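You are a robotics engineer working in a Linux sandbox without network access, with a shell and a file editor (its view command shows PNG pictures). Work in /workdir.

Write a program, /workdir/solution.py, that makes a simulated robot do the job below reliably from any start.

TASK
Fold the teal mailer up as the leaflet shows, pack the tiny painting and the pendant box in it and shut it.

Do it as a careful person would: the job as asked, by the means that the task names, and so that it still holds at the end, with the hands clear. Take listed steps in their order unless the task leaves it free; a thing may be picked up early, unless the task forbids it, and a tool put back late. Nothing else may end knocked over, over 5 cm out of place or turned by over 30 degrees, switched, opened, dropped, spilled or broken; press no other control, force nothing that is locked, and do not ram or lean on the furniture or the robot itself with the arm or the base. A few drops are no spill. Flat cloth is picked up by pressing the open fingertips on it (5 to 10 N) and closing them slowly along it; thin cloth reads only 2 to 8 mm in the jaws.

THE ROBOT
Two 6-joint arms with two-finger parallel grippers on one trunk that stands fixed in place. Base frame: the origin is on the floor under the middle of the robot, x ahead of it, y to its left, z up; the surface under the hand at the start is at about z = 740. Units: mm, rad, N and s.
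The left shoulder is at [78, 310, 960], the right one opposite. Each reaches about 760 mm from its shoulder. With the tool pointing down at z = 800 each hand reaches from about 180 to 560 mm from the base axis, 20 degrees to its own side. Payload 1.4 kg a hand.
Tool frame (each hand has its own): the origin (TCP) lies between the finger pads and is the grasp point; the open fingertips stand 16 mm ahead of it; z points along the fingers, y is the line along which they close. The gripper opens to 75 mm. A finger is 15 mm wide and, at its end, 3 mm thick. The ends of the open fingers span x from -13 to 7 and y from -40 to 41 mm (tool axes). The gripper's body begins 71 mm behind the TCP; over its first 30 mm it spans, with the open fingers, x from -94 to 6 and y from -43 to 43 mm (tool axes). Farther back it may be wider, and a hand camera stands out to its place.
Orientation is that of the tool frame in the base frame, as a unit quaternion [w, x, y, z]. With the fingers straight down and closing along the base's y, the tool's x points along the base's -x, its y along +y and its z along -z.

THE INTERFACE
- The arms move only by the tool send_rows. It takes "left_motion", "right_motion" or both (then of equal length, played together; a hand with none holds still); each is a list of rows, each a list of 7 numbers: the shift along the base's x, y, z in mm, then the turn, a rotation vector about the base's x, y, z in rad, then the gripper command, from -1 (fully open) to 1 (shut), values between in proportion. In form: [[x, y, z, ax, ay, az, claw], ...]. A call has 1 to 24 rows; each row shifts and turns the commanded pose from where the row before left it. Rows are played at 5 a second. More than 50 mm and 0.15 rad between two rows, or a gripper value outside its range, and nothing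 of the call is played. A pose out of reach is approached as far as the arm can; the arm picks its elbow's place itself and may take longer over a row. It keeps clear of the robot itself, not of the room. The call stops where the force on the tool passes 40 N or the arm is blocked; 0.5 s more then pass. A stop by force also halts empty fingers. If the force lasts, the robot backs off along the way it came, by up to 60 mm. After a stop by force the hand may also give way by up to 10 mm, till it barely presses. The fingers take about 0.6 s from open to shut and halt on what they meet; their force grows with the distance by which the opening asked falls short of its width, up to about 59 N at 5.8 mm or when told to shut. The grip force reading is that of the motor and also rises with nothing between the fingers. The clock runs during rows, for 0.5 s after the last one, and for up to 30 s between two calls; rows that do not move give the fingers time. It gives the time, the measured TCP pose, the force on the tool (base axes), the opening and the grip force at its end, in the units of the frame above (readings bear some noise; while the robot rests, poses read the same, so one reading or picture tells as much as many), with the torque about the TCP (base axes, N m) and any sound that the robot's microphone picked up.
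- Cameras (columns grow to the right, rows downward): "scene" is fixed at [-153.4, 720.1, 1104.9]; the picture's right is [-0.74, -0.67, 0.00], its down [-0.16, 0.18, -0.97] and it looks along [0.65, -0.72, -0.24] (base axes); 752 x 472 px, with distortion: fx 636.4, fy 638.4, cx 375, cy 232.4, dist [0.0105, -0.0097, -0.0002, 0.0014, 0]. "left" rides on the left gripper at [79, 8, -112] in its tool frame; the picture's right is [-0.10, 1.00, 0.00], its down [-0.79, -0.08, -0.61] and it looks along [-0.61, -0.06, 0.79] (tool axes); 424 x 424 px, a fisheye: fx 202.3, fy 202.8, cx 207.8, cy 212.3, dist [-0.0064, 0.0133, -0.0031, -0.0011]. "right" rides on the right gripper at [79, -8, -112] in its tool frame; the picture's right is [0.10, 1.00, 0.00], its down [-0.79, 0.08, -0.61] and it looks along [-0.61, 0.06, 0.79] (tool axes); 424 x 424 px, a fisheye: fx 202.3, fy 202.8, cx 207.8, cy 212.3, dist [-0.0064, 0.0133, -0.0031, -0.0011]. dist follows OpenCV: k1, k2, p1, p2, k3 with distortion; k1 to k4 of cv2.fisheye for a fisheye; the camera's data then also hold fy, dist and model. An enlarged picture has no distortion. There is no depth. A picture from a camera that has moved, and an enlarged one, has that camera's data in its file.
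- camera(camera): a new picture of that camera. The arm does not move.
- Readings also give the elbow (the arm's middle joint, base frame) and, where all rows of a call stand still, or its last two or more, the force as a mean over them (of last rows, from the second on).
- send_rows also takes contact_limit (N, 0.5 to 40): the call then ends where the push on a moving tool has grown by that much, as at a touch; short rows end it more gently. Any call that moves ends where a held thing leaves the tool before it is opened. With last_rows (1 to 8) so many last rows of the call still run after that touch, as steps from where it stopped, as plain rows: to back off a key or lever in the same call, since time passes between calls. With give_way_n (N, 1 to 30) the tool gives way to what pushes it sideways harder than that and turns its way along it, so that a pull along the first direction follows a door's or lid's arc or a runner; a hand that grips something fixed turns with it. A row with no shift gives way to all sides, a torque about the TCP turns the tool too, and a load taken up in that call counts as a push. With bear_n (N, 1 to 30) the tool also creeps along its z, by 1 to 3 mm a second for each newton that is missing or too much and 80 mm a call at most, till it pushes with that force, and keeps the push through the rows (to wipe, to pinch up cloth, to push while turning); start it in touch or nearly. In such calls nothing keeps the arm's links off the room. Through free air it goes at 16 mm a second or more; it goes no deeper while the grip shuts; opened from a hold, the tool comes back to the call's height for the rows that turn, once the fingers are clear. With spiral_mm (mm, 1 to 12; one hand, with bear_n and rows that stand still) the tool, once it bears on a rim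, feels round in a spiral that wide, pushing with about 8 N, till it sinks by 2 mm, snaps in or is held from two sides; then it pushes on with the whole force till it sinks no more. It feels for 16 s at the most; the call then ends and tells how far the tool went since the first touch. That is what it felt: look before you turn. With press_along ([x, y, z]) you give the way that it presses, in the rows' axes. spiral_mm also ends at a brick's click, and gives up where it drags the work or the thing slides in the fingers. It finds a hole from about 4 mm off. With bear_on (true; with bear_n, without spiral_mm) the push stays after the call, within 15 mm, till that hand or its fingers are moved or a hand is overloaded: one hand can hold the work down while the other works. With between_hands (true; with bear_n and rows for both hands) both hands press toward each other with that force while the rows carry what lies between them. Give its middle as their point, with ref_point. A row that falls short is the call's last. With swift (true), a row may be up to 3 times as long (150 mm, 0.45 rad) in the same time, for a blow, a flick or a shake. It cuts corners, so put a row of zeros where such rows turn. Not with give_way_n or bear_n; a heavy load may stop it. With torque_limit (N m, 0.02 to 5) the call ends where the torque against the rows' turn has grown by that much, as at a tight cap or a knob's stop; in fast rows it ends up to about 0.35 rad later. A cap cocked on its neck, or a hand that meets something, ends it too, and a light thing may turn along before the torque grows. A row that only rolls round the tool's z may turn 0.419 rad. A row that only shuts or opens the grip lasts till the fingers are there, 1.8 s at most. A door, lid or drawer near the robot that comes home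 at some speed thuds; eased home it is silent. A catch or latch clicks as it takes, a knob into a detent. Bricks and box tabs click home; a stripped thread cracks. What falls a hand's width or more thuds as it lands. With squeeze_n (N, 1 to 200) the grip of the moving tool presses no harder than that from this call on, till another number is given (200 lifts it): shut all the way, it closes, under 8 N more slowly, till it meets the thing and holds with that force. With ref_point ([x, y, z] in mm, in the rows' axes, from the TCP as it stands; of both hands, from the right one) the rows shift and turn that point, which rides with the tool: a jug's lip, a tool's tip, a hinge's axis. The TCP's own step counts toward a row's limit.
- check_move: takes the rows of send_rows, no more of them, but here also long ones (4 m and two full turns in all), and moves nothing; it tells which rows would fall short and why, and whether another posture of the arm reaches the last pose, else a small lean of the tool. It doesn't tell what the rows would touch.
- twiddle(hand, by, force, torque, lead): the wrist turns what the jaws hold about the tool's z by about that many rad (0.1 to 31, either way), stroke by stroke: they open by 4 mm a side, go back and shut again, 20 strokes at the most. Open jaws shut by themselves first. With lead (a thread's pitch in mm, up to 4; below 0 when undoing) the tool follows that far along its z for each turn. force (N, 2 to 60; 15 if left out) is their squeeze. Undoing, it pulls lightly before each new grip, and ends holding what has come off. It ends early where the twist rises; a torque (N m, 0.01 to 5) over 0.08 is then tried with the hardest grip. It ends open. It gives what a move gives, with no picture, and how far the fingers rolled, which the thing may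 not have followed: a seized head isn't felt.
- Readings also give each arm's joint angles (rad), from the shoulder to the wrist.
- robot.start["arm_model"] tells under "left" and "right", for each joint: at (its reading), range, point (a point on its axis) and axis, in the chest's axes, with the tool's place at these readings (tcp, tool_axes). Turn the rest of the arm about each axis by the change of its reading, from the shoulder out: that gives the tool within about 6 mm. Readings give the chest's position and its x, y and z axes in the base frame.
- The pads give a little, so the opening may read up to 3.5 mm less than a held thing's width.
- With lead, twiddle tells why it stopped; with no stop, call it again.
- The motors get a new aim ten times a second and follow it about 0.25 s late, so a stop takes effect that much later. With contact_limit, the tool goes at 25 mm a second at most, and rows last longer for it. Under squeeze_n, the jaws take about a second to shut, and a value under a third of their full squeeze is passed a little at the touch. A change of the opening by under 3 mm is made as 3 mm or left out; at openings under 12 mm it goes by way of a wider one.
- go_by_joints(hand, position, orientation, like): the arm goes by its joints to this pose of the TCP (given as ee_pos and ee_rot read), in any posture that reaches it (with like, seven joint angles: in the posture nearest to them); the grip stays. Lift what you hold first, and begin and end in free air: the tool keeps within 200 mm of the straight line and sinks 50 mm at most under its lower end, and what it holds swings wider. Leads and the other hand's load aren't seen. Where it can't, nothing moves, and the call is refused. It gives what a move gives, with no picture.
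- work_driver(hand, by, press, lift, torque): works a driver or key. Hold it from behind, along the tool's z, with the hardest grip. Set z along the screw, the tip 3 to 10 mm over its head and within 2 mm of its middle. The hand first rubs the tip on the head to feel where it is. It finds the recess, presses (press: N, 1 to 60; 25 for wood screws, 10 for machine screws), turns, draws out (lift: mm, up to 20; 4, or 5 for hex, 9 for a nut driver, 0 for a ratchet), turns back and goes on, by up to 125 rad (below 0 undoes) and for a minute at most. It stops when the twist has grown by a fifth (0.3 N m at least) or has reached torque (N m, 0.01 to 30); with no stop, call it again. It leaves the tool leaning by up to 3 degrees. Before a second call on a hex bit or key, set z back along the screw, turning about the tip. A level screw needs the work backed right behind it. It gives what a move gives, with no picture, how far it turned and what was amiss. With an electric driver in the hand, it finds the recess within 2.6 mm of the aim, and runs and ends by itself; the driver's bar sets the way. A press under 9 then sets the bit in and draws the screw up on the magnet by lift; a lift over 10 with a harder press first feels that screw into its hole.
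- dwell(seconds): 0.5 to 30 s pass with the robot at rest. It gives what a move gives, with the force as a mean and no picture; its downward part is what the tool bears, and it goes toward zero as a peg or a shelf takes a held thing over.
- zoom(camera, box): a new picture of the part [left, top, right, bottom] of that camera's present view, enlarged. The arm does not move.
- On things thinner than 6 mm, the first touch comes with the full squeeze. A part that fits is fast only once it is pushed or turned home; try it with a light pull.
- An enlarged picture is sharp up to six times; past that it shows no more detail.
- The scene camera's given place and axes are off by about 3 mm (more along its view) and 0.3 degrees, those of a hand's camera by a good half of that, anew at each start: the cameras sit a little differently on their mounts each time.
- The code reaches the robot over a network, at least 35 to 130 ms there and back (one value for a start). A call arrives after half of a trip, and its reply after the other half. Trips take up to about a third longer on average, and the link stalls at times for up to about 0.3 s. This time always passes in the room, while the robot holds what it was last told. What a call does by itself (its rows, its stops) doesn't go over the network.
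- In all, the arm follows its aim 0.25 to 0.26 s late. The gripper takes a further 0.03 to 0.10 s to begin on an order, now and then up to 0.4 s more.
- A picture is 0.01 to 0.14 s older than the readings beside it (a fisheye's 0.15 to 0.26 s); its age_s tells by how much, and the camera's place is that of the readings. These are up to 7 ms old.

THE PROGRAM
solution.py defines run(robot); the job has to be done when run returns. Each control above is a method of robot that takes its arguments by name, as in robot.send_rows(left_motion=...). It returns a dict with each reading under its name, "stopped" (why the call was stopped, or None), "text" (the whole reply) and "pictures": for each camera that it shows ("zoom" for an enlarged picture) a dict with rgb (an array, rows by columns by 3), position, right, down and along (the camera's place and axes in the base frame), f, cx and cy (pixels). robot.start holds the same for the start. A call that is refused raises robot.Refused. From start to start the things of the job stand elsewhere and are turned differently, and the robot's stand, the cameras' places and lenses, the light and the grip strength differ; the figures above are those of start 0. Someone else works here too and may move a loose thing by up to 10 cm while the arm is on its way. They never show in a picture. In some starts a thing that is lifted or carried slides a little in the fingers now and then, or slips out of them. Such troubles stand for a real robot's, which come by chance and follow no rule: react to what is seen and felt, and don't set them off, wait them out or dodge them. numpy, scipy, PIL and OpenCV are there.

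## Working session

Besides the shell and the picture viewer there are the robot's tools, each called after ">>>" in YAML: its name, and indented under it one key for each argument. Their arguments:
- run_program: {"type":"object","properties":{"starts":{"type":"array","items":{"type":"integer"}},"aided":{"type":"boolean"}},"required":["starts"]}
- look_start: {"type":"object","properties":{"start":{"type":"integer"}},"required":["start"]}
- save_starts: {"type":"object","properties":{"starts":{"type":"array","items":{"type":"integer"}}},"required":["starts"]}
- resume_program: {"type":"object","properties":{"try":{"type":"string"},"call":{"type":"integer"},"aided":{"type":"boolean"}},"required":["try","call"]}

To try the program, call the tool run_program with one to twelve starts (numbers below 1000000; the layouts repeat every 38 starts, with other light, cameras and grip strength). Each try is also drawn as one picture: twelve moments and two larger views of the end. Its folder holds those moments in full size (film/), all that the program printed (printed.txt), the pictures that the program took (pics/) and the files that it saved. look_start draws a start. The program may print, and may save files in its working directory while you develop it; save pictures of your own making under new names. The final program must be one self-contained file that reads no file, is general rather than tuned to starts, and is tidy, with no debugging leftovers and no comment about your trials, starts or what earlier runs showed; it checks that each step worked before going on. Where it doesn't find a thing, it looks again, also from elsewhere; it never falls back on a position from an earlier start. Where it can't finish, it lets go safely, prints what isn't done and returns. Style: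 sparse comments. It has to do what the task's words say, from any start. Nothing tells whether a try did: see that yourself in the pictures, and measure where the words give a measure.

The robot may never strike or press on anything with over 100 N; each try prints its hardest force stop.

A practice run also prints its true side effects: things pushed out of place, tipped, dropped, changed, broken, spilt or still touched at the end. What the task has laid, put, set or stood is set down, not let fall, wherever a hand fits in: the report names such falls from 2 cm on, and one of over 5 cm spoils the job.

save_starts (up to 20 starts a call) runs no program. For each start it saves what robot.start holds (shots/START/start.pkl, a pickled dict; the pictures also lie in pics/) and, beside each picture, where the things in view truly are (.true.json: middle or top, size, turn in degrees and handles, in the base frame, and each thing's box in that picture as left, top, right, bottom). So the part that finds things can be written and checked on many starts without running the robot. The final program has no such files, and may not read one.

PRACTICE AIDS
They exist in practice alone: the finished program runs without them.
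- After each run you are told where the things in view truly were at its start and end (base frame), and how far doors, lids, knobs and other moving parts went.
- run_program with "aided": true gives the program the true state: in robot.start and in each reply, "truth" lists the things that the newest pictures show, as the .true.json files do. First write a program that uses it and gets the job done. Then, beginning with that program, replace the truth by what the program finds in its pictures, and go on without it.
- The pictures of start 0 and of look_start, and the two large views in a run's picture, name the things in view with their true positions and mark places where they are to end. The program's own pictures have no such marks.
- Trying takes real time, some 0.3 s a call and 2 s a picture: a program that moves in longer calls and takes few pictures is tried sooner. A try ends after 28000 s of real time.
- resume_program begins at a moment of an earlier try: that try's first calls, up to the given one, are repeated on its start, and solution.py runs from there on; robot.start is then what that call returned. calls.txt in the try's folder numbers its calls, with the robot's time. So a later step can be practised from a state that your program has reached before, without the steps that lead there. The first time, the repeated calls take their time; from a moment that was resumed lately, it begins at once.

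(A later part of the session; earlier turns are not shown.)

```bash
cd /workdir && cat parts/50_hand.py parts/60_job.py parts/65_goods.py parts/70_drag.py
```

```text
# ---------------------------------------------------------------- hands at the mailer

class Hand:
    """An arm at work in the mailer's frame, which is mirrored in x if `flip` is -1."""

    def __init__(self, job, arm, flip):
        self.job, self.arm, self.flip = job, arm, flip

    def axes(self):
        return self.job.mailer.axes * (self.flip, 1, 1)

    def to_room(self, pose):
        axes = self.axes()
        R = axes @ pose.R * (1, self.flip, 1)
        return Pose(self.job.mailer.origin + axes @ pose.p, R, pose.width, axes @ pose.force)

    def from_room(self, pose):
        axes = self.axes().T
        R = axes @ pose.R * (1, self.flip, 1)
        return Pose(axes @ (pose.p - self.job.mailer.origin), R, pose.width, axes @ pose.force)

    def goal(self):
        return self.from_room(self.arm.goal())

    def pose(self):
        return self.from_room(self.arm.pose())

    def spot(self, name, x, y, gap=0.0, bent=None):
        """A point of the flat blank, `gap` outside its panel, as that lies now or when bent to an angle."""
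        mailer = self.job.mailer if bent is None else self.job.mailer.but({name: bent})
        return (mailer.spot(name, self.flip * x, y, gap) - mailer.origin) @ self.axes()

    def own(self, name):
        """The name of a panel on this hand's side."""
        return name, self.flip

    def go(self, *poses, **options):
        go({self: poses}, **options)

    def follow(self, poses, **options):
        follow({self: poses}, **options)

    def track(self, poses, lead=NONE):
        """Follow a path against a load, leading the hand by as much as it lags. Gives the last lead."""
        for pair in zip(poses[::2], poses[1::2]):
            self.follow([pose._replace(p=pose.p + lead) for pose in pair])
            lead = np.clip(lead + 0.7 * (pair[1].p - self.pose().p), -20, 20)
        return lead

    def hover(self, *poses, **options):
        """A straight move that ends in free air."""
        self.go(*poses, **options)
        self.arm.trim()

    def fly(self, pose):
        self.job.body.swing({self.arm: self.to_room(pose)})


def in_room(paths):
    return {hand.arm: [hand.to_room(pose) for pose in poses] for hand, poses in paths.items()}


def go(keys, **options):
    next(iter(keys)).job.body.move(in_room(keys), **options)


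def follow(paths, **options):
    next(iter(paths)).job.body.play(in_room(paths), **options)


def at(x, y, z, R, width=0.0, force=NONE):
    return Pose(vec(x, y, z), R, width, force)


def by_finger(p, R, width, side, force=NONE):
    """The pose that puts one fingertip, the one toward `side`, at p."""
    return Pose(p - np.sign(R[:, 1] @ side) * width / 2 * R[:, 1], R, width, force)


def shifted(pose, by=NONE, width=None, force=NONE):
    return Pose(pose.p + by, pose.R, pose.width if width is None else width, force)


def drawn_back(pose, distance, width):
    return shifted(pose, -distance * pose.R[:, 2], width)


def swung(pose, centre, axis, degrees):
    R = turn(axis, degrees)
    return pose._replace(p=centre + R @ (pose.p - centre), R=R @ pose.R)


def on_wall(outward, hinge, radius, angle, gap):
    """A point `gap` outside a wall that is raised by `angle`."""
    along, out = outward * cos(angle) + Z * sin(angle), outward * sin(angle) - Z * cos(angle)
    return hinge * outward + CARD / 2 * Z + radius * along + gap * out


def sided(arm, p, horn, azimuth, lean, width=0.0):
    """A pose in the room, given as for the right arm and mirrored for the left."""
    s = -arm.side
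    return Pose(p * vec(1, s, 1), tool(s * horn, s * azimuth, lean), width)


# ---------------------------------------------------------------- what is known of the table

class Job:
    def __init__(self, robot):
        self.body = Body(robot)
        self.eyes = Eyes(robot, self.body)
        self.mailer = self.table = self.main = self.other = None
        self.items = {}

    def stand_back(self):
        self.body.swing({arm: sided(arm, vec(380, -300, 940), 0, 180, 25) for arm in self.body.arms})

    def survey(self):
        """Look the table over, and calibrate both arms on the flat blank."""
        body, eyes = self.body, self.eyes
        shots = list(eyes.first_shots)
        for _ in range(3):
            self.stand_back()
            shots += eyes.hand_shots()
            blank = eyes.find_blank(shots)
            shots.append(eyes.scene_shot(blank.middle, 600))
            target = np.clip(blank.middle, (360, -60, TABLE), (440, 60, TABLE))
            for azimuth, lean, distance, spin, aside in [
                    (-170, 45, 170, -40, 80), (-125, 5, 110, -80, 90), (-100, 25, 110, -80, 20),
                    (-100, 60, 170, -80, 0), (-100, 60, 170, 0, 0), (-100, 45, 110, 40, 0),
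                    (-125, 45, 170, 80, 0), (-150, 45, 240, 80, 70)]:
                goals = {}
                for arm in body.arms:
                    pose = sided(arm, -aside * Y, azimuth + 180 + spin, azimuth, lean)
                    goals[arm] = pose._replace(p=target + pose.p - distance * pose.R[:, 2])
                body.swing(goals)
                shots += eyes.hand_shots()
            shots.append(eyes.scene_shot(blank.middle, 600))
            self.mailer, support = eyes.calibrate(shots, blank)
            if support >= 7:
                break
            shots = []
        else:
            raise Trouble('the flat mailer was not found')
        views = [eyes.view(shot, self.mailer.origin) for shot in shots if shot.arm]
        self.table = Table(views, self.mailer)
        self.items = {name: find_item(name, views, self.open_table()) for name in GOODS}
        self.stand_back()

    def open_table(self):
        return ((distance_to(footprint(self.mailer)) > 15) & (self.table.room > 20)
                & (GRID[..., 0] > self.table.edge + 10))

    def look(self, creases=()):
        """Measure the mailer's place and creases; those that have just been bent come with a guess."""
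        guess = self.mailer.but(dict(creases))
        target = guess.origin + guess.axes @ vec(0, 40, 40)
        shots = [*self.eyes.hand_shots(), self.eyes.scene_shot(target, 520)]
        views = [self.eyes.view(shot, target) for shot in shots]
        self.mailer = fit_mailer(views, guess, list(dict(creases)))
        self.note('look', shots, guess, creases)  #D

    def note(self, *args):  #D
        pass  #D

    def peek(self, tag):  #D
        pass  #D


# ---------------------------------------------------------------- handling the goods

GOODS_SQUEEZE = 10
Way = namedtuple('Way', 'lean skew roll back', defaults=(0, 0, 0))
PACKING_WAYS = [Way(30)]
ALL_WAYS = [Way(lean, skew, roll, back) for lean in range(0, 60, 5) for skew in (0, 12, -12, 24, -24)
            for roll in (0, 8, -8) for back in (0, 18)]


def has_room(job, arm, pose, margin=0.08):
    q, reach = arm.joints(pose)
    centres, radii = arm_balls(arm.side, q + arm.error[:6])
    return (reach > margin and np.all(centres[1:, 2] - radii[1:] > TABLE + 3) and platform_gap(centres, radii) > 15
            and np.all(job.table.to_leaflet(centres) > radii + 5))


def item_grip(item, way, width=FULL_WIDTH):
    """Fingers across the item's short side, with the horn toward its yaw and the wrist leant back from there."""
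    azimuth, foot = item.yaw + way.skew, 7 * sin(way.lean)
    p = item.p - way.back * heading(item.yaw) + foot * heading(azimuth) + (2.5 + foot + 30 * abs(sin(way.roll))) * Z
    return Pose(p, turn(heading(azimuth), way.roll) @ tool(azimuth, azimuth + 180, way.lean), width)


def above_item(item, way):
    return drawn_back(shifted(item_grip(item, way), 25 * Z), 45, FULL_WIDTH)


def choose_grip(job, arm, item, ways):
    """The plainest grip that the arm can reach: the item with its yaw from that end, and the way."""
    def cost(choice):
        item, way = choice
        return abs(way.lean - 30) + abs(item.yaw) / 4 + 3 * abs(way.skew) + 8 * abs(way.roll) + 2 * way.back

    choices = [(item._replace(yaw=wrap(item.yaw + half)), way) for half in (0, 180) for way in ways]
    return next((choice for choice in sorted(choices, key=cost)
                 if has_room(job, arm, item_grip(*choice)) and arm.reach(above_item(*choice)) > 0.03), None)


def spot_item(job, name, near=None):
    """Look for an item: round a place, then from farther back all over the table."""
    for attempt in range(3):
        allowed = job.open_table()
        if attempt == 0 and near is not None:
            allowed &= np.linalg.norm(GRID - near, axis=-1) < 150
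        else:
            x, y = (380, -300) if attempt < 2 else (420, -120)
            job.body.swing({arm: sided(arm, vec(x, y, 940), 0, 180, 25) for arm in job.body.arms})
        item = find_item(name, [job.eyes.view(shot, job.mailer.origin) for shot in job.eyes.hand_shots()], allowed)
        job.note('item', name, item)  #D
        if item:
            job.items[name] = item
            return item
    raise Trouble(f'the {name} was not found')


def holds(arm, name):
    return -7 < arm.opening - GOODS[name][1] < 14


def pick_up(job, arm, name, ways):
    """Grip an item in one of these ways and lift it a little. Gives the way, or None if none is in reach."""
    body = job.body
    item = job.items[name] or spot_item(job, name)
    for _ in range(6):
        choice = choose_grip(job, arm, item, ways)
        if not choice:
            return None
        before, way = choice
        body.swing({arm: above_item(before, way)})
        item = spot_item(job, name, before.p)
        item = item._replace(yaw=before.yaw + wrap(item.yaw - before.yaw, 180))
        grip = item_grip(item, way)
        if norm(item.p - before.p) > 20 or abs(item.yaw - before.yaw) > 20 or not has_room(job, arm, grip, 0.02):
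            continue
        body.move({arm: [shifted(grip, 30 * Z), grip]}, step=10, rows=3)
        body.move({arm: [shifted(grip, width=0)]}, rows=7, squeeze_n=GOODS_SQUEEZE)
        job.peek('gripped %s %.1f' % (way, arm.opening))  #D
        if holds(arm, name):
            body.move({arm: [shifted(grip, 18 * Z, 0)]}, rows=4)
            if holds(arm, name):
                return way
        body.move({arm: [grip, above_item(item, way)]}, rows=3)
        item = spot_item(job, name, item.p)
    raise Trouble(f'the {name} could not be picked up')


def parking_place(job, arm, name):
    """A place to the arm's side that the folding leaves alone."""
    others = [item.p for item in job.items.values() if item and item.name != name]
    to_blank = distance_to(footprint(job.mailer))

    def room(p):
        column, row = np.rint(cells(p)).astype(int)
        gaps = [to_blank[row, column] - 45, job.table.to_leaflet(p[None])[0] - 20, *(norm(p - q) - 50 for q in others)]
        return min(*gaps, 70) - norm(p[:2] - (520, 400 * arm.side)) / 4

    return max((vec(x, y * arm.side, TABLE) for x in range(400, 580, 20) for y in range(380, 460, 20)), key=room)


def goods_arms(job):
    """Each item with the arm on its side."""
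    names = sorted(GOODS, key=lambda name: -(job.items[name] or spot_item(job, name)).p[1])
    return list(zip(job.body.arms, names))


def park(job, arm, name):
    """Set an item aside, lengthwise to the arm."""
    for _ in range(4):
        way = pick_up(job, arm, name, ALL_WAYS)
        if not way:
            raise Trouble(f'the {name} is out of reach')
        parked = Item(name, parking_place(job, arm, name), 0)
        place = item_grip(parked, way, 0)
        job.body.move({arm: [shifted(place, 18 * Z)]}, step=15)
        carried = holds(arm, name)
        job.body.move({arm: [place]}, rows=5)
        job.body.move({arm: [shifted(place, width=FULL_WIDTH)]}, rows=4)
        job.body.move({arm: [above_item(parked, way)]})
        if norm(spot_item(job, name, parked.p if carried else None).p - parked.p) < 30:
            return
    raise Trouble(f'the {name} could not be moved aside')


def clear_table(job):
    for arm, name in goods_arms(job):
        park(job, arm, name)
    job.stand_back()


# ---------------------------------------------------------------- laying the blank ready

# A nook is an inward corner of the blank's outline: where a fingertip sits in it, the way out of it,
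# and by how many degrees a push may be off the opposite way before the finger slides out.
Nook = namedtuple('Nook', 'p out spread')
NOOKS = {'notch': (0, -107, -90, 70), 'front': (140, -60.5, -45, 45), 'back': (140, 60.5, 45, 45),
         'wing': (97, 117.5, 20, 70), 'tuck': (77.5, 218, 37, 35)}


def make_nook(name, side):
    x, y, out, spread = NOOKS[name]
    return Nook(vec(side * x, y, 0), heading(out) * (side, 1, 1), spread)


NOOK_PAIRS = [(make_nook(a, -side), make_nook(b, side))
              for a, b in [('wing', 'wing'), ('front', 'back'), ('front', 'wing'), ('front', 'tuck'), ('notch', 'back'),
                           ('notch', 'wing'), ('notch', 'tuck')] for side in (1, -1)][1:]
BLANK_RIM = np.concatenate([points for points, _ in ROUGH_RIMS.values()])


def blank_at(middle, yaw):
    x, y, _ = middle - 65 * heading(yaw + 90)
    return Mailer({'x': x, 'y': y, 'yaw': yaw})


def blanks_between(a, b, count):
    return [blank_at(a.middle + t * (b.middle - a.middle), a['yaw'] + t * wrap(b['yaw'] - a['yaw']))
            for t in np.linspace(0, 1, count)]


def nook_pose(arm, blank, nook, toward, lean, gap, height, force=NONE):
    """Shut fingertips in a nook of the blank, facing the other hand's."""
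    p = blank.origin + blank.axes @ (nook.p + gap * nook.out) + (height + 6 * sin(lean)) * Z
    horn = bearing(blank.axes @ toward) + 90 * arm.side
    return Pose(p, tool(horn, bearing(arm_base(arm.side) - p), lean), 0.0, force)


def drag_hold(job, start, end):
    """For each arm a nook, the direction to the other's and the tool's lean with which to drag, or None."""
    blanks = blanks_between(start, end, 4)
    gaps = [job.table.to_leaflet(blank.origin + BLANK_RIM @ blank.axes.T).min() for blank in blanks]
    if min(gaps[1:]) < min(gaps[0], 12):
        return None

    def fits(arm, nook, toward, lean):
        poses = [nook_pose(arm, blank, nook, toward, lean, 10, 0) for blank in blanks]
        return (all(pose.p[0] > job.table.edge + 18 and has_room(job, arm, pose, 0.15) for pose in poses)
                and all(arm.reach(shifted(poses[i], 45 * Z)) > 0.05 for i in (0, -1)))

    def firmness(nook, toward):
        places = [blank.origin + blank.axes @ nook.p for blank in blanks]
        pushes = [toward + 0.8 * (q - p) @ blank.axes / (norm(q - p) + 3) for blank, p, q in zip(blanks, places, places[1:])]
        return nook.spread - max(abs(wrap(bearing(push) - bearing(-nook.out))) for push in pushes)

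    holds = []
    for a, b in NOOK_PAIRS:
        if (blanks[1].axes @ (a.p - b.p))[1] < 0:
            a, b = b, a
        spread = min((blank.axes @ (a.p - b.p))[1] for blank in blanks)
        ways = (a, unit(b.p - a.p)), (b, unit(a.p - b.p))
        firm = min(firmness(*way) for way in ways)
        if spread > max(140, 0.5 * norm(a.p - b.p)) and firm > -10:
            hold = {}
            for arm, (nook, toward) in zip(job.body.arms, ways):
                hold[arm] = nook, toward, next((lean for lean in (0, 7, 14, 21) if fits(arm, nook, toward, lean)), None)
            leans = [lean for *_, lean in hold.values()]
            if None not in leans:
                holds.append((max(leans) / 2 - spread / 20 - firm, hold))
    return min(holds, key=lambda item: item[0])[1] if holds else None


def drag(job, end, hold):
    """Cage the blank between two fingertips that slide on the table."""
    body, press, squeeze = job.body, 3.5, 1.5
    count = int(max(norm(end.middle - job.mailer.middle) / 10, abs(wrap(end['yaw'] - job.mailer['yaw'])) / 3)) + 2
    blanks = blanks_between(job.mailer, end, count)

    def poses(blank, gap, height, down=0.0, inward=0.0):
        return {arm: [nook_pose(arm, blank, *way, gap, height, inward * blank.axes @ way[1] - down * Z)]
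                for arm, way in hold.items()}

    for key, rows in ((14, 12), 3), ((13, 0, press), 3), ((0, 0, press, squeeze), 4):
        body.move(poses(blanks[0], *key), rows=rows)
    paths = {arm: [poses(blank, 0, 0, press, squeeze)[arm][0] for blank in blanks] for arm in hold}
    body.play({arm: [b._replace(force=b.force + 0.8 * press * unit(b.p - a.p + 1e-6)) for a, b in zip(path, path[1:])]
               for arm, path in paths.items()})
    job.note('tips', *(np.rint(end.axes.T @ (arm.pose().p - arm.goal().p)) for arm in hold))  #D
    for key in (6, 0, 0.5), (10, 8), (14, 45):
        body.move(poses(end, *key), rows=2)
    job.mailer = end


def work_distance(job, reach_behind):
    """How far from the robot to fold: on the table, and clear of the leaflet."""
    leaflet = GRID[(job.table.room == 0) & (np.abs(GRID[..., 1]) < 150)][:, 0].min()
    return max(min(395, leaflet - reach_behind), job.table.edge + 85)


def next_drag(job, goal):
    """Where to drag the blank next, and how: if possible so that one more drag reaches the goal."""
    blank = job.mailer

    def distance(other):
        return norm(other.middle - goal.middle) / 4 + abs(other['yaw'] - goal['yaw'])

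    middles = [goal.middle + dx * X for dx in (0, -30, 30, 60)] + [(goal.middle + blank.middle) / 2, blank.middle]
    ends = [blank_at(middle, yaw) for middle in middles for yaw in ramp(blank['yaw'], goal['yaw'], 12)]
    second_best = None
    for end in sorted(ends, key=distance):
        hold = distance(end) < distance(blank) - 3 and drag_hold(job, blank, end)
        if hold:
            if distance(end) < 1 or drag_hold(job, end, goal):
                return end, hold
            second_best = second_best or (end, hold)
    if not second_best:
        raise Trouble('no way was found to drag the flat mailer')
    return second_best


def lay_blank(job):
    """Drag the blank till it lies before the robot with its lid to one side."""
    job.look()
    for _ in range(8):
        blank = job.mailer
        goal = blank_at(vec(work_distance(job, 232), 0, TABLE), 180 * round(blank['yaw'] / 180))
        if norm(blank.middle - goal.middle) < 15 and abs(blank['yaw'] - goal['yaw']) < 5:
            flip = 1 if goal['yaw'] % 360 else -1
            job.main, job.other = (Hand(job, arm, flip) for arm in job.body.arms[::-flip])
            return
        end, hold = next_drag(job, goal)
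        job.body.swing({arm: nook_pose(arm, blank, *way, 14, 45) for arm, way in hold.items()})
        job.look()
        if norm(job.mailer.middle - blank.middle) < 10 and abs(job.mailer['yaw'] - blank['yaw']) < 4:
            job.note('drag to', np.rint([end['x'], end['y'], end['yaw']]), [(*way[0].p[:2].tolist(), way[2]) for way in hold.values()])  #D
            drag(job, end, hold)
            job.look()
    raise Trouble('the flat mailer could not be laid ready')
```

```bash
cd /workdir && cat parts/75_walls.py parts/80_sides.py
```

```text
# ---------------------------------------------------------------- back and front walls
# The lid lies to the main hand's side, and the hands' x points to the robot.
# Card springs back, so each crease is bent well past its angle and held there for a while.

def hold_down(hand, x, y, R, force, height):
    hand.fly(at(x, y, height, R))
    hand.go(at(x, y, 18, R), rows=5)
    hand.go(at(x, y, 5, R, force=-force * Z), rows=4)


def lift_lid_end(job):
    """Drag the tuck's end upward by friction, which leaves the lid standing off the table."""
    main, other = job.main, job.other
    R = tool(180, 90, 5)

    def edge(y, z, force=NONE):
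        return by_finger(vec(0, y, z), R, FULL_WIDTH, Y, force)

    for push in 6, 7.5, 9, 9:
        main.fly(edge(280, 40))
        job.look()
        hold_down(other, 0, -20, tool(180, -85, 55), 1.7 * push, 60)
        main.hover(edge(280, 12), rows=3)
        main.go(edge(279, 0, -0.7 * Z), edge(270.3, 0, vec(0, -2, -0.5)), rows=3)
        hold = other.goal()
        go({main: [edge(270.3, 0, vec(0, -0.7 * push, -0.5))],
            other: [shifted(hold, force=hold.force + 0.35 * push * Y)]}, rows=3)
        path = []
        for z in 0.3, 0.6, 1, 1.5, 2, 3, 4.5, 7, 10, 14, 19, 25, *range(32, 113, 8):
            y = np.interp(z, [0, 12, 32, 52, 72, 83, 93, 102, 112], [270.3, 269.8, 267.3, 262.5, 255.8, 251.8, 245.8, 239, 230])
            path.append(edge(y, z, -push * min(1, 0.7 + z / 60) * vec(0, cos(0.18 * z), sin(0.18 * z))))
        main.follow(path)
        job.peek('flicked')  #D
        top = main.pose().p + FULL_WIDTH / 2 * Y
        go({main: [edge(top[1] + 8, top[2] + 8)], other: [hold]}, rows=3)
        main.hover(edge(292, top[2]), rows=3)
        job.look({'lid': 8, 'back': 0, 'tuck': 0})
        if job.mailer.spot('tuck', 0, 270)[2] > TABLE + 14:
            return
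        other.go(shifted(other.goal(), 55 * Z))
    raise Trouble('the lid could not be lifted')


def fold_back(job):
    """Get under the lid, follow it down to the back wall and bend that over."""
    main = job.main
    low, flat = tool(180, 90, 55), tool(180, 90, 68)
    main.hover(at(0, 295, 25, low))
    main.go(at(0, 290, 7, low), at(0, 255, 7, low), rows=3)
    main.go(at(0, 245, 35, low), at(0, 225, 80, flat), at(0, 195, 118, flat), at(0, 165, 105, flat),
            at(0, 128, 42, flat), Pose(on_wall(Y, 54, 74, 24, 4), flat), step=20)
    job.peek('in')  #D
    path = [Pose(on_wall(Y, 54, np.interp(a, [28, 60], [74, 52]), a, 4), tool(180, 90, np.interp(a, [30, 140], [68, 15])))
            for a in range(28, 147, 6)]
    main.go(*path, step=15)
    main.go(Pose(on_wall(Y, 54, 52, 146, 4), path[-1].R, force=vec(0, -3, -4)), rows=4)
    job.peek('pressed')  #D
    job.body.wait(15)
    main.hover(*path[:3:-3], at(0, 140, 35, low), at(0, 230, 50, low))
    job.other.go(shifted(job.other.goal(), 55 * Z))
    job.other.hover(at(-30, -150, 40, tool(180, -90, 55)))
    job.look({'back': 80, 'lid': job.mailer['lid']})


def fold_front(job):
    """Rock the blank back by its tuck, get under the front wall and bend that over."""
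    main, other = job.main, job.other
    R, low = tool(180, 0, 35), tool(180, -90, 55)
    lean = job.mailer['back'] + job.mailer['lid'] + job.mailer['tuck'] - 90
    grip = Pose(main.spot('tuck', 0, 242), turn(X, lean) @ R)
    main.hover(at(40, 200, 240, tool(180, 40, 40), 60), drawn_back(grip, 70, 60))
    main.go(shifted(grip, width=60), rows=4)
    main.go(grip, rows=3, squeeze_n=25)
    rock = [swung(grip, 54 * Y, X, -a) for a in range(0, 25, 3)]
    main.go(*rock, step=12)
    job.peek('rocked')  #D
    other.go(at(-30, -135, 6, low), rows=3)
    other.go(at(-30, -101, 3, low), rows=4)
    main.go(*rock[:2:-1], step=12)
    main.go(shifted(rock[3], width=60), rows=3)
    main.go(drawn_back(rock[3], 70, 60), at(190, 40, 240, R))
    main.hover(at(170, 10, 130, tool(180, -5, 35)))
    job.look({'front': 8, 'back': job.mailer['back']})
    hold_down(main, 5, 12, tool(180, -5, 35), 16, 70)
    hold, path = main.goal(), []
    for a in range(8, 143, 4):
        push = np.interp(a, [8, 25, 125, 140], [1.5, 3, 2.5, 5]) * vec(0, sin(a), cos(a))
        path.append(Pose(on_wall(-Y, 54, 47, a, 4) - 25 * X, low, force=push))
    follow({other: path, main: [shifted(hold, force=hold.force - pose.force[1] / 2 * Y) for pose in path]})
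    job.peek('pressed')  #D
    job.body.wait(15)
    follow({other: [shifted(pose) for pose in path[:10:-4]] + [at(-25, -110, 60, low)], main: [hold]})
    other.hover(at(0, -230, 120, tool(180, -90, 30)))
    main.hover(shifted(hold, 95 * Z))
    job.look({'front': 80, 'back': job.mailer['back']})


def front_grip(hand, angle, force=NONE):
    return Pose(hand.spot('front', 35, -86, bent=angle), turn(X, 90 - angle) @ tool(180, 0, 40), force=force)


def take_front(hand):
    grip = front_grip(hand, hand.job.mailer['front'])
    hand.hover(shifted(grip, 45 * Z, 40))
    hand.go(shifted(grip, width=40), rows=4)
    hand.go(grip, rows=3, squeeze_n=45)
    return grip


def hold_front(hand):
    hand.go(front_grip(hand, 88, -6 * Z), rows=3)
    hand.job.look({'front': 88, 'back': hand.job.mailer['back']})


def leave_front(hand):
    grip = hand.pose()._replace(R=hand.goal().R, width=30)
    hand.go(grip, rows=3)
    hand.hover(shifted(grip, vec(45, 0, 70)), at(200, -60, 130, tool(180, 0, 40)))


def turn_round(job):
    """Take the front wall, turn the mailer to face the robot and hold it there."""
    main, start = job.main, job.mailer
    grip = take_front(main)
    end = {'x': work_distance(job, 215) + 15, 'y': 0, 'yaw': start['yaw'] + wrap(-90 - start['yaw'])}
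    path = []
    for t in np.linspace(0, 1, 25)[1:]:
        job.mailer = start.but({name: start[name] + t * (end[name] - start[name]) for name in end})
        path.append(main.to_room(shifted(grip, 3 * Z)))
    job.body.play({main.arm: path})
    job.other.flip = -main.flip
    hold_front(main)


# ---------------------------------------------------------------- ears and side walls
# The mailer faces the robot, and each hand's x points to its own side.

def fold_ear(hand, name, heights, azimuths):
    """Sweep an ear inward."""
    job, name, path = hand.job, hand.own(name), []
    for a in range(-30, 150, 8):
        azimuth = np.interp(a, [0, 135], azimuths)
        path.append(Pose(hand.spot(name, 120, np.interp(a, [70, 146], heights), 7, a), tool(azimuth + 90, azimuth, 55)))
    hand.hover(shifted(path[0], vec(45, 0, 60)))
    hand.go(path[0], rows=3)
    hand.go(*path, step=12)
    job.peek('ear')  #D
    job.body.wait(12)
    hand.hover(*path[:10:-3], shifted(path[10], vec(60, 0, 30)), step=12)
    job.look({name: 82, 'back': job.mailer['back']})


def fold_ears(hand):
    fold_ear(hand, 'back ear', (81, 70), (5, -40))
    fold_ear(hand, 'front ear', (-73, -73), (-28, -15))


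def leaning(out, front):
    """Fingers that close across the side wall, the wrist leant outward and toward the robot."""
    return turn(Y, out) @ tool(90, -90, front)


def astride(x, z, out, width, force=(0, 0)):
    """Fingers on both sides of the side wall, the inner one at x and z."""
    return by_finger(vec(x, -10, z), leaning(out, 31), width, -X, vec(force[0], 0, force[1]))


def raise_side(hand, holder, lift):
    """While the holder lifts the mailer, get under this side's flaps and stand them up."""
    R, hold = leaning(50, 10), holder.goal()
    hand.hover(at(245, -15, 70, R))
    hand.go(at(240, -15, 14, R), rows=3)
    holder.follow(lift)
    hand.job.peek('lifted')  #D
    hand.go(at(190, -15, 16, R), rows=3)
    path = [Pose(on_wall(X, 88.3, 102, a, 5) - 15 * Y,
                 leaning(np.interp(a, [20, 90], [50, 40]), np.interp(a, [20, 70], [10, 31]))) for a in range(20, 93, 6)]
    go({holder: [hold], hand: path[:1]}, rows=5)
    hand.job.peek('side 20')  #D
    hand.go(*path, step=12)
    hand.job.peek('side 92')  #D


def roll_side(hand, width):
    """Roll the inner wall over the top of the outer one till it is level."""
    hand.follow([astride(85 - 39 * sin(a) + 4 * cos(a), 60 + 39 * cos(a) + 4 * sin(a), 40 - 19 * a / 90,
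                         min(width, 1.6 * a), (-1.8 * cos(a), -1.8 * sin(a))) for a in np.arange(0, 91, 7.5)])
    hand.job.peek('rolled')  #D


def pull_back_wall(hand):
    """Bring the back wall upright by its ear, so that both ears come within the fingers' reach."""
    path = [Pose(on_wall(Y, 54, 34, angle, -27) + 85 * X, leaning(0, lean))
            for angle, lean in np.linspace((hand.job.mailer['back'], 45), (91, 55), 7)]
    hand.hover(at(110, -10, 100, path[0].R, 44), shifted(path[0], vec(7, -10, 35), 44))
    hand.go(shifted(path[0], 7 * X, 44), rows=4)
    hand.go(path[0], rows=8, squeeze_n=8)
    hand.track(path[1:])
    hand.job.peek('pulled')  #D
    hand.job.body.wait(6)
    hand.go(shifted(path[-1], 7 * X, 44), rows=4)


def clasp(hand):
    """Pinch both of this side's ears and wipe them down, which stands the long walls upright."""
    R = leaning(0, 50)
    hand.go(at(92, 16, 27, R, 44), rows=4)
    hand.go(at(85, 16, 27, R), rows=8, squeeze_n=6)
    hand.job.peek('clasp')  #D
    hand.track([at(85, y, z, R, force=-force * Z) for y, z, force in np.linspace((15, 24, 3), (13, 15, 6), 4)])
    hand.job.peek('wiped')  #D
    hand.go(hand.pose()._replace(R=R, width=0, force=-3 * Z), rows=3)
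    hand.go(hand.goal(), rows=4, squeeze_n=22)
    hand.job.look({'front': 90, 'back': 90, hand.own('front ear'): 90, hand.own('back ear'): 90})


def pinch_side(hand):
    """Lead the inner wall down, and pinch it against the outer one at the floor."""
    R, down = leaning(-2, 31), (0, -1)
    hand.go(astride(47, 55, 17, 50, down), astride(48, 46, 13, 49, down), step=3)
    hand.go(astride(52, 20, 0, 42, down), step=5)
    hand.go(astride(55, 6, -2, 42, (0, -2)), step=4)
    hand.job.peek('floor')  #D
    hand.go(astride(62, 6, -2, 30, down), step=3, squeeze_n=40)
    hand.go(at(85, -10, 6, R, force=-Z), rows=8)
    hand.job.peek('pinched')  #D
    hand.go(at(85, -10, 6, R), rows=4, squeeze_n=4)
    hand.go(at(85, -10, 8, R, 24), rows=4)


def seat_side(hand):
    """Wipe the inner wall down in a light pinch, which sinks its tabs into the slots."""
    R = leaning(-2, 31)
    hand.go(at(85, -10, 26, R, 24), rows=3)
    hand.job.peek('let go')  #D
    hand.go(at(85, -10, 26, R), rows=7, squeeze_n=6)
    hand.track([at(85, -10, z, R, force=-force * Z) for z, force in np.linspace((24, 4), (14, 9), 4)])
    hand.job.peek('seated')  #D
    hand.go(hand.pose()._replace(R=R, width=0, force=-3 * Z), rows=3)
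    hand.go(shifted(hand.goal(), width=24), rows=4)
    hand.hover(at(85, -30, 90, R, 24), rows=4)


def press_edge(hand):
    R = tool(180, -15, 55)
    hand.hover(at(95, -20, 100, R))
    hand.go(at(73, -5, 72, R), rows=3)
    for force in 5, 12:
        hand.go(at(73, -5, 61, R, force=-force * Z), rows=4)
    hand.go(at(73, -5, 64, R), rows=3)
    hand.hover(at(90, -20, 100, R), rows=3)


def side_angles(hand, outer, top, inner):
    return {hand.own('outer'): outer, hand.own('top'): top, hand.own('inner'): inner}


def on_lid(length, lean, gap=0.0, x=0.0):
    """A point `gap` outside the lid, which leans in from the upright by `lean`."""
    return vec(x, 54 - length * sin(lean) + gap * cos(lean), 60.5 + length * cos(lean) + gap * sin(lean))


def hold_side(hand):
    R = leaning(0, 50)
    hand.hover(at(85, -30, 95, R, 34))
    hand.go(at(85, -8, 50, R, 34), at(85, -8, 30, R, 34), rows=3)
    hand.go(at(85, -8, 30, R), rows=4, squeeze_n=30)
    hand.go(at(85, -8, 30, R, force=-5 * Z), rows=3)
    hand.job.look()


def leave_side(hand):
    grip = hand.pose()._replace(R=hand.goal().R, width=0)
    hand.go(grip, rows=3)
    hand.go(grip._replace(width=30), rows=4)
    hand.hover(at(85, -10, 95, grip.R, 30), at(170, -60, 130, tool(180, 0, 40), 30))


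def bend_lid_back(hand):
    """Take the lid's wings out of the side walls' way."""
    job, R = hand.job, tool(115, -65, 58)
    start = job.mailer['lid'] + job.mailer['back'] - 90
    before = Pose(on_lid(82, start, -25, 60), R)
    hand.hover(shifted(before, vec(50, -40, 0)), before)
    hand.go(*(Pose(on_lid(82, lean, -3, 60), R) for lean in ramp(start, -30, 6)), step=12)
    job.peek('lid back')  #D
    job.body.wait(5)
    hand.hover(Pose(on_lid(82, 0, -25, 60), R), at(200, -40, 150, leaning(30, 20)))
    job.look({'lid': -3})


def close_side(hand, holder, pivot, tilt):
    job, hold = hand.job, holder.goal()
    raise_side(hand, holder, [swung(shifted(hold), pivot * X, Y, a) for a in np.linspace(0, tilt, 5)])
    roll_side(hand, 66)
    hand.go(astride(47, 60, 19, 52, (0, -1)), step=3)
    pinch_side(hand)
    seat_side(hand)
    job.look(side_angles(hand, 90, 80, 99))
    press_edge(hand)
    job.look(side_angles(hand, 90, 90, 90))


def fold_first_ears(job):
    fold_ears(job.other)
    leave_front(job.main)
    job.look({'front': 82})
    job.main, job.other = job.other, job.main
    take_front(job.main)
    hold_front(job.main)


def fold_second_ears(job):
    fold_ears(job.other)


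def stand_walls_up(job):
    pull_back_wall(job.other)
    clasp(job.other)
    leave_front(job.main)
    job.look({'front': 90, 'back': 90})
    bend_lid_back(job.main)


def close_first_side(job):
    close_side(job.main, job.other, 214, 8)


def change_sides(job):
    leave_side(job.other)
    job.look({job.other.own('front ear'): 80, job.other.own('back ear'): 80, 'front': 90, 'back': 90})
    hold_side(job.main)


def close_second_side(job):
    close_side(job.other, job.main, 90, 12)
    leave_side(job.main)
```

```bash
cd /workdir && cat parts/85_shut.py parts/90_run.py dev/drive.py dev/wrapper.py dev/hook.py lg.sh tr.py pic.py build.py; cat dev/exp.py | head -50
```

```text
# ---------------------------------------------------------------- packing and shutting

def pack(job):
    """Set the goods side by side in the mailer."""
    body = job.body
    job.stand_back()
    for arm, name in goods_arms(job):
        way = pick_up(job, arm, name, PACKING_WAYS)
        if not way:
            park(job, arm, name)
            way = pick_up(job, arm, name, PACKING_WAYS)
        job.look()
        mailer = job.mailer
        inside = Item(name, mailer.origin + mailer.axes @ vec(-31 * arm.side, 4, CARD), mailer['yaw'] + 90)
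        place = item_grip(inside, way, 0)
        lifted = arm.goal()
        beside = shifted(place, 24 * Z + mailer.axes @ vec(-140 * arm.side, -10, 0))
        body.move({arm: [beside._replace(p=vec(*beside.p[:2], lifted.p[2])), shifted(beside, 50 * Z),
                         shifted(place, 74 * Z + mailer.axes @ (-10 * Y))]}, step=15)
        job.peek('over')  #D
        body.move({arm: [shifted(place, 30 * Z), place]}, step=8)
        width = GOODS[name][1] + 7
        body.move({arm: [shifted(place, width=width)]}, rows=4)
        job.peek('set')  #D
        body.move({arm: [drawn_back(shifted(place, 30 * Z), 60, width)]}, step=12)
        body.swing({arm: sided(arm, vec(350, -220, 900), 0, 180, 25)})
        job.look()


def wing_grip(lean, fold, force=NONE):
    """Fingers on a wing that is folded in by `fold`, with the lid leaning in by `lean`."""
    along, inward = vec(0, -sin(lean), cos(lean)), vec(0, -cos(lean), -sin(lean))
    out = X * cos(fold) + inward * sin(fold)
    R = tool_along(-along * cos(50) - out * sin(50), along * sin(50) - out * cos(50))
    return Pose(on_lid(58, lean, x=77) + 24 * out, R, force=force)


def tuck_grip(lean, angle):
    """Fingers on the tuck's end, which stands at `angle` from the upright."""
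    out = vec(0, -sin(angle), cos(angle))
    R = tool_along(-out * cos(20) - X * sin(20), out * sin(20) - X * cos(20))
    return Pose(on_lid(104.5, lean, x=35) + 24 * out, R)


def crease_wings(job):
    hands, grip = (job.main, job.other), wing_grip(lid_lean(job), 0)
    for key, rows in ((at(185, -10, 150, tool(180, 0, 50), 40), 1), (drawn_back(grip, 65, 40), 1),
                      (drawn_back(grip, 0, 40), 4)):
        go({hand: [key] for hand in hands}, rows=rows)
    go({hand: [grip, wing_grip(0, 0)] for hand in hands}, rows=4, squeeze_n=4)
    job.peek('pinched')  #D
    before = 0, 0
    for folds, rows, seconds in ((20, 105), 16, 6), ((105, 45), 16, 6), ((58, 58), 8, 0.5):
        follow({hand: [wing_grip(0, fold, -2 * Z) for fold in np.linspace(a, b, rows)]
                for hand, a, b in zip(hands, before, folds)})
        job.peek('wings')  #D
        job.body.wait(seconds)
        before = folds
    job.mailer = job.mailer.but({('wing', 1): 57, ('wing', -1): 57})


def let_go(hand, distance):
    grip = hand.goal()
    hand.go(drawn_back(grip, 0, 30), rows=3)
    hand.hover(drawn_back(grip, distance, 30))


def crease_tuck(job):
    main, other = job.main, job.other
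    let_go(main, 70)
    other.go(wing_grip(15, 58), rows=3)
    grip = tuck_grip(15, 15)
    main.hover(drawn_back(grip, 65, 40))
    main.go(drawn_back(grip, 0, 40), rows=4)
    main.go(grip, rows=3)
    job.peek('tuck held')  #D
    for start, end, rows, seconds in ((15, 15), (-22, 80), 16, 8), ((-22, 80), (12, 72), 8, 0.5):
        way = np.linspace(start, end, rows)
        follow({main: [tuck_grip(*angles) for angles in way], other: [wing_grip(lean, 58) for lean, _ in way]})
        job.peek('tuck')  #D
        job.body.wait(seconds)
    let_go(main, 55)
    main.hover(at(170, -30, 190, tool(150, -20, 55), 30))
    other.follow([wing_grip(lean, 58, -3 * Z) for lean in (16, 20, 24, 27)])
    job.body.wait(4)
    other.go(wing_grip(15, 58), rows=3)
    let_go(other, 70)
    job.look({'lid': 8, 'tuck': 55, ('wing', 1): 57, ('wing', -1): 57})


def fork(x, y, z, width, force=(0, 0)):
    """Open fingers from the side: the lower one at x, for the wing; the upper one at y and z, for the tuck."""
    fingers = tool(90, -15, 56)[:, 2]
    R = tool_along(fingers, Y - fingers * fingers[1])
    down = -np.sign(R[2, 1]) * width * R[:, 1]
    return Pose(vec(x - down[0], y, z) + down / 2, R, width, vec(force[0], 0, force[1]))


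def lower_lid(job):
    """Lead the lid down by the tuck's root while both wings are pushed inside the walls."""
    hands = job.main, job.other
    lean = job.mailer['lid'] + job.mailer['back'] - 90
    _, y, z = on_lid(104.5, lean)

    def forked(lean, x=75, force=(-2, -2)):
        _, y, z = on_lid(104.5, lean)
        return fork(x, y - np.interp(lean, [10, 50], [14, -3]), z + np.interp(lean, [3, 20], [8, 3]),
                    np.interp(lean, [20, 52], [75, 55]), force)

    go({hand: [fork(150, y - 14, z + 30, FULL_WIDTH)] for hand in hands})
    go({hand: [fork(104, y - 14, z + 28, FULL_WIDTH)] for hand in hands}, step=12)
    for path in ([forked(a, 104, (0, -2)) for a in np.linspace(lean, 18, 7)],
                 [forked(18, x, (-2 * (104 - x) / 29, -2)) for x in np.linspace(100, 75, 7)],
                 [forked(a) for a in range(21, 52, 3)]):
        follow({hand: path for hand in hands})
        job.peek('forks')  #D
    go({hand: [shifted(hand.goal(), vec(22, 0, -4), force=-1.5 * Z)] for hand in hands}, rows=4)
    job.look({'lid': 45, 'tuck': 62, ('wing', 1): 88, ('wing', -1): 88})


def lid_lean(job):
    return job.mailer['lid'] + job.mailer['back'] - 90


def over_ridge(lean, bend, tilt, width=None, force=NONE):
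    """Fingers astride the crease between lid and tuck, the front one on the tuck; with no width, the other on the lid."""
    across, outside = vec(0, cos(tilt), sin(tilt)), vec(0, cos(lean), sin(lean))
    angle, down = lean + bend, np.cross(across, X)
    front = on_lid(104.5, lean, x=4) + 38 * vec(0, -sin(angle), cos(angle)) + 2 * vec(0, cos(angle), sin(angle))
    width = width or min(FULL_WIDTH, (on_lid(0, lean, 2) - front) @ outside / (across @ outside))
    R = tool_along(down * cos(22) - X * sin(22), -X * cos(22) - down * sin(22))
    return Pose(front + width / 2 * across - 2 * down, R, width, force)


def tuck_in(job):
    """Bend the tuck under and lower it behind the front wall, while the other hand steadies the mailer."""
    main, other = job.main, job.other
    main.go(shifted(main.goal(), vec(55, 0, 12)), rows=3)
    above = shifted(over_ridge(45, 62, 0, FULL_WIDTH), 40 * Z)
    main.hover(above._replace(p=vec(110, -15, 175)), above)
    job.look({'lid': 45, 'tuck': 62})
    lean, bend = lid_lean(job), job.mailer['tuck']
    main.go(over_ridge(lean, bend, 0, FULL_WIDTH, -Z), rows=5)
    other.hover(shifted(other.goal(), vec(60, 0, 10)), rows=3)
    job.look({'lid': 45, 'tuck': 62})
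    R = tool(90, -10, 55)
    other.hover(at(125, -10, 85, R))
    other.go(at(85, -10, 72, R), at(85, -10, 64, R, force=-8 * Z), rows=4)
    job.look({'lid': 45, 'tuck': 62})
    lead = main.track([over_ridge(lean, bend, 0, FULL_WIDTH, vec(0, push, -1.5))
                       for lean, bend, push in np.linspace((lean, bend + 4, 0.5), (47, 116, 3), 12)])
    job.peek('bent')  #D
    job.look({'lid': 47, 'tuck': 112})
    lead = main.track([over_ridge(lean, 114, 1.1 * (lean - 47), force=vec(0, 2.5, -2.5))
                       for lean in np.linspace(48, 67, 10)], lead)
    job.peek('entered')  #D
    grip = over_ridge(67, 114, 22)
    finger = grip.p + grip.width / 2 * vec(0, cos(22), sin(22))
    level = over_ridge(45, 62, 0).R
    press = [by_finger(swung(grip._replace(p=finger), on_lid(0, 0), X, a).p, level, FULL_WIDTH, Y, -4 * Z) for a in range(2, 20, 3)]
    main.go(press[0], rows=4)
    job.peek('freed')  #D
    main.follow(press[1:])
    job.peek('lowered')  #D
    main.hover(shifted(press[0], 40 * Z), rows=3)
    other.go(at(85, -10, 66, R), rows=3)
    other.hover(at(150, -10, 100, R))
    job.look({'lid': 78, 'tuck': 95})


def press_shut(job):
    main, R = job.main, tool(180, -20, 35)
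    main.hover(Pose(on_lid(85, 70, 25), R))
    main.follow([Pose(on_lid(85, lean, 3), R, force=-np.interp(lean, [70, 90], [2, 8]) * Z) for lean in range(72, 93, 3)])
    job.body.wait(15)
    main.hover(at(30, -30, 120, R), rows=4)
    job.look({'lid': 90, 'tuck': 90})


# ---------------------------------------------------------------- the whole job

STAGES = [Job.survey, clear_table, lay_blank, lift_lid_end, fold_back, fold_front, turn_round, fold_first_ears,
          fold_second_ears, stand_walls_up, close_first_side, change_sides, close_second_side, pack,
          crease_wings, crease_tuck, lower_lid, tuck_in, press_shut, Job.stand_back]
"""dev driver: stage loop with logs, saved states and an optional truth feed"""
import sys, os, glob, pickle, traceback, shutil, importlib.util, numpy as np
import hook
from hook import log
NAMES={'front wall':'front','back wall':'back','lid':'lid','tuck flap':'tuck'}
for w,s in(('right',1),('left',-1)):
    NAMES.update({w+' '+a:(b,s) for a,b in(('front ear','front ear'),('back ear','back ear'),('outer wall','outer'),('wall top','top'),('inner wall','inner'),('lid wing','wing'))})
GOODS={'painting':'tiny painting','pendant box':'pendant box'}
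def short(k): return k if isinstance(k,str) else {'front ear':'fe','back ear':'be','outer':'o','top':'t','inner':'i','wing':'w'}[k[0]]+'+-'[k[1]<0]
def true_values(R,off,since=0):
    m=R.truth['teal mailer']; v={'x':m['centre'][0]+off[0],'y':m['centre'][1]+off[1],'yaw':m['yaw']}
    v.update({NAMES[k[12:]]:t['now'] for k,t in R.truth.items() if 'now' in t and t['n']>=since}); return v,m
def key(r): return np.r_[r['time']/100,r['left_joint angles'],r['right_joint angles']]
def drive(robot,S,truth=False,stop=None,first=None):
    R=hook.Rec(robot); D=dict(off=np.zeros(3),shown={},looks=[]); shutil.copy(S.__file__,'src_used.py')
    def hands(job):
        o=[]
        for h in(job.main,job.other):
            if h:
                p,g=h.pose(),h.goal(); o.append('%s%s e%s w%.0f'%(h.arm.name[0].upper(),np.rint(p.p).astype(int),np.rint(p.p-g.p).astype(int),p.width))
        return ' '.join(o)
    def changed(v):
        o=[]
        for k,a in v.items():
            if k not in('x','y','yaw') and abs(a-D['shown'].get(k,0))>1.5: o.append('%s=%.0f'%(short(k),a)); D['shown'][k]=a
        return ' '.join(o)
    def note(job,kind,*a):
        if kind=='look':
            shots,guess,creases=a; v,m=true_values(R,D['off'],R.n-len(shots)); e=job.mailer
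            bad=' '.join('%s%+.0f'%(short(k),e[k]-t) for k,t in v.items() if k not in('x','y','yaw') and abs(e[k]-t)>3.5)
            log(R.n,'  look',[round(v[k]) for k in('x','y','yaw')],'t%d'%m['tilt'],changed(v),'| err %.1f %.1f %.1f'%(e['x']-v['x'],e['y']-v['y'],S.wrap(e['yaw']-v['yaw'])),bad)
            D['looks'].append(dict(n=R.n,stage=D['stage'],cams=[job.eyes.camera(s) for s in shots],guess=guess.values,creases=dict(creases),truth=v,tilt=m['tilt'],est=e.values,arms=[(x.side,x.link_angles()+x.error[:6],x.pose()[:3]) for x in job.body.arms]))
            pickle.dump(D['looks'],open('looks.pkl','wb'))
            if truth: v['yaw']=e['yaw']+S.wrap(v['yaw']-e['yaw']); job.mailer=guess.but(v)
        elif kind=='item':
            name,it=a; t=R.truth[GOODS[name]]
            log(R.n,'  item',name,t['centre'],t['yaw'],'t%d'%t['tilt'],'| err',it and np.r_[(it.p-t['centre']-D['off'])[:2],S.wrap(it.yaw-t['yaw'],180)])
        else: log(R.n,'  ',kind,*a)
    def peek(job,tag):
        m=job.mailer; job.eyes.scene_shot(m.origin+m.axes@S.vec(0,40,40),480)
        if 'teal mailer' not in R.truth: return log(R.n,'  peek',tag,hands(job))
        v,t=true_values(R,D['off'],R.n); log(R.n,'  peek',tag,'d[%.0f %.0f %.0f] t%d'%(v['x']-m['x'],v['y']-m['y'],S.wrap(v['yaw']-m['yaw']),t['tilt']),changed(v),'|',hands(job))
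    S.Job.note=note if 'truth' in robot.start else (lambda *a:None); S.Job.peek=peek
    names=[f.__name__ for f in S.STAGES]
    if robot.start['time']>0.5:
        K=key(robot.start); f=min(glob.glob('/workdir/runs/*/state_*.key.npy'),key=lambda f:(round(np.abs(np.load(f)-K).sum(),3),-os.path.getmtime(f)))
        job,D,R.n,nxt,R.truth=pickle.load(open(f.replace('.key.npy','.pkl'),'rb')); job.body.robot=job.eyes.robot=R; D['looks']=[]; i=names.index(first or nxt); log('resumed',f,np.abs(np.load(f)-K).sum())
    else: job=S.Job(R); i=0
    try:
        for k in range(i,len(names)):
            D['stage']=names[k]; log(R.n,'==',names[k],'t=%.0f'%R.reading['time']); S.STAGES[k](job)
            if k==0 and 'teal mailer' in R.truth:
                m=R.truth['teal mailer']; D['off']=np.r_[job.mailer.origin[:2]-m['centre'][:2],0]; log('   offset',D['off'],'edge',job.table.edge)
                for n,it in job.items.items(): job.note('item',n,it)
            if names[k]==stop or k+1==len(names): break
            job.body.wait(0.5); job.body.robot=job.eyes.robot=None
            pickle.dump((job,D,R.n,names[k+1],R.truth),open('state_%d.pkl'%R.n,'wb')); np.save('state_%d.key.npy'%R.n,key(R.last)); job.body.robot=job.eyes.robot=R
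        log('END',R.n,'t=%.0f'%R.reading['time'])
    except S.Trouble as e: log('TROUBLE',e,traceback.format_exc().splitlines()[-8:-1:2]); job.peek('trouble')
    except Exception: log('CRASH',traceback.format_exc()[-900:])
import sys; sys.path[:0]=['/workdir/dev','/workdir']
import src, drive
def run(robot): drive.drive(robot,src,truth=True)
"""dev wrapper: records calls, logs, saves and restores the job at stage borders"""
import sys, os, glob, pickle, time, traceback, json, inspect, shutil
import numpy as np
from PIL import Image
np.set_printoptions(precision=1,suppress=True,linewidth=200)
LOG=None
def log(*a):
    global LOG
    if LOG is None: LOG=open('log.txt','w')
    print(*a,file=LOG,flush=True)
def strip(r):
    r=dict(r); r['pictures']={k:{a:b for a,b in p.items() if a!='rgb'} for k,p in (r.get('pictures') or {}).items()}; r.pop('text',None); return r
def read(folder,pics=True):
    out=[]
    with open(os.path.join(folder,'rec.pkl'),'rb') as f:
        while True:
            try: out.append(pickle.load(f))
            except Exception: return out
def files(folder,rec):
    """call number -> picture file"""
    F=sorted((f for f in glob.glob(folder+'/pics/*.png') if not os.path.basename(f).startswith('000')),key=lambda f:int(os.path.basename(f).split('_')[0]))
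    N=[e[0] for e in rec if e[1] in('camera','zoom')]
    return dict(zip(N[::-1],F[::-1])) if len(F)>len(N) else dict(zip(N,F))
def with_rgb(folder,n,r,F):
    r=dict(r,text=''); r['pictures']={k:dict(p,rgb=np.array(Image.open(F.get(n) or '%s/pics/000_%s.png'%(folder,k)).convert('RGB'))) for k,p in r['pictures'].items()}; return r
class End(BaseException): pass
class Rec:
    def __init__(s,robot,n=0):
        s._r=robot; s.n=n; s._f=open('rec.pkl','wb'); s.start=robot.start; s.Refused=robot.Refused; s.last=s.start; s.reading=s.start; s.truth={}; s._dump((n,'start',{},s.start))
    def _dump(s,e):
        pickle.dump((*e[:3],strip(e[3])),s._f); s._f.flush()
        for t in e[3].get('truth') or []: s.truth[t['name']]=dict(t,n=s.n)
    def __getattr__(s,name):
        if name.startswith('_'): raise AttributeError(name)
        def call(**kw):
            s.n+=1; r=getattr(s._r,name)(**kw); s._dump((s.n,name,kw,r)); s.last=r
            if 'time' in r: s.reading=r
            for l in r.get('text','').splitlines():
                if l.strip() and not l.startswith(('stops so far','time','left_','right_','chest','left joints','right joints','taken')) and name not in('zoom','camera'): log(s.n,'TEXT',l[:150])
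            return r
        return call
class Replay:
    """offline robot that gives the recorded replies in their order"""
    Refused=RuntimeError
    def __init__(s,folder):
        s._d=folder; s._rec=read(folder); s._F=files(folder,s._rec); s.n=0; s.truth={}; s.start=s.reading=s._take(0)
    def _take(s,i):
        n,_,_,r=s._rec[i]
        for t in r.get('truth') or []: s.truth[t['name']]=dict(t,n=n)
        return with_rgb(s._d,n,r,s._F)
    def __getattr__(s,name):
        if name.startswith('_'): raise AttributeError(name)
        def call(**kw):
            while True:
                s.n+=1
                if s.n>=len(s._rec): raise End()
                if s._rec[s.n][1]==name: break
            s.last=s._take(s.n); return s.last
        return call
#!/bin/bash
# lg.sh RUN [from-stage] [to-stage]
for d in runs/$1*; do echo "#### $d"; grep -v "  item \|peek gripped" $d/log.txt | awk -v a="== ${2:-}" -v b="== ${3:-zzz}" 'index($0,b){exit} index($0,a){p=1} p' | sed 's/  */ /g; s/\[ /[/g' | cut -c1-${W:-150}; done
"""tr.py RUNDIR from to : hand poses in the mailer's frame, call by call"""
import sys,glob,pickle; sys.path[:0]=['/workdir/dev','/workdir']
import hook,drive,src as S,numpy as np
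np.set_printoptions(precision=1,suppress=True)
d=glob.glob('runs/'+sys.argv[1]+'*')[0]; a,b=int(sys.argv[2]),int(sys.argv[3]); rec=hook.read(d)
st=sorted((int(f.split('_')[-1][:-4]),f) for f in glob.glob(d+'/state_*.pkl')); f=([x for x in st if x[0]<=a] or st[:1])[-1][1]
job,D,*_=pickle.load(open(f,'rb'))
for e in rec:
    n,r=e[0],e[3]
    for t in r.get('truth') or []:
        if t['name']=='teal mailer': job.mailer=job.mailer.but({'x':t['centre'][0]+D['off'][0],'y':t['centre'][1]+D['off'][1],'yaw':t['yaw']})
    if a<=n<=b and e[1]=='send_rows':
        o=[]
        for h in(job.main,job.other):
            h.arm.read(r); h.arm.way=np.zeros(6); p=h.pose(); o.append('%s%s w%.0f F%s'%(h.arm.name[0].upper(),p.p,p.width,np.rint(np.array(r[h.arm.name+'_wrist_force'])@h.axes()).astype(int)))
        print(n,*o,r.get('heard',''))
"""pic.py RUNDIR cols scale call... -> /tmp/m.png, and the true angles known at those calls"""
import sys,glob; sys.path[:0]=['/workdir/dev']
import hook,drive,subprocess
d=glob.glob('runs/'+sys.argv[1]+'*')[0]; rec=hook.read(d); F=hook.files(d,rec); R={e[0]:e[3] for e in rec}; N=[int(a) for a in sys.argv[4:]]
for n in N: print(n,' '.join('%s=%.0f'%(drive.short(drive.NAMES[t['name'][12:]]),t['now']) for t in R[n].get('truth') or [] if 'now' in t))
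subprocess.run(['python3','mont.py','/tmp/m.png',sys.argv[2],sys.argv[3]]+[F[n] for n in N])
import glob,re
s=''.join(open(f).read() for f in sorted(glob.glob('/workdir/parts/*.py')))
open('/workdir/src.py','w').write(s)
t='\n'.join(l for l in s.split('\n') if not l.endswith('#D')); t=re.sub(r'\n{4,}','\n\n\n',t); t=re.sub(r'\n\n\n(    \S)',r'\n\n\1',t)
open('/workdir/final.py','w').write(t)
import src as S
from src import *
def fold_near_ears(job):
    hand=job.main; bend_lid_back(hand)
    for name, y, azimuths in (hand.own('back ear'), 73, (5, -40)), (hand.own('front ear'), -73, (-28, -15)):
        path = []
        for a in range(-30, 150, 8):
            azimuth = np.interp(a, [0, 135], azimuths)
            path.append(Pose(hand.spot(name, 119, y, 7, a), tool(azimuth + 90, azimuth, 55)))
        hand.hover(shifted(path[0], vec(45, 0, 60)))
        hand.go(path[0], rows=3)
        if y>0: hand.go(*path, step=12)
        else:
            job.peek('start')
            for i in range(0,len(path),3):
                hand.go(*path[i:i+3], step=12); job.peek('a%d'%(8*i-14))
                if i in(6,9): job.eyes.hand_shots()
        job.peek('ear')  #D
        job.body.wait(10)
        hand.hover(*path[:10:-3], shifted(path[10], vec(60, 0, 30)), step=12)
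        job.look({name: 78})
S.STAGES=[globals().get(f.__name__,f) for f in S.STAGES]
```

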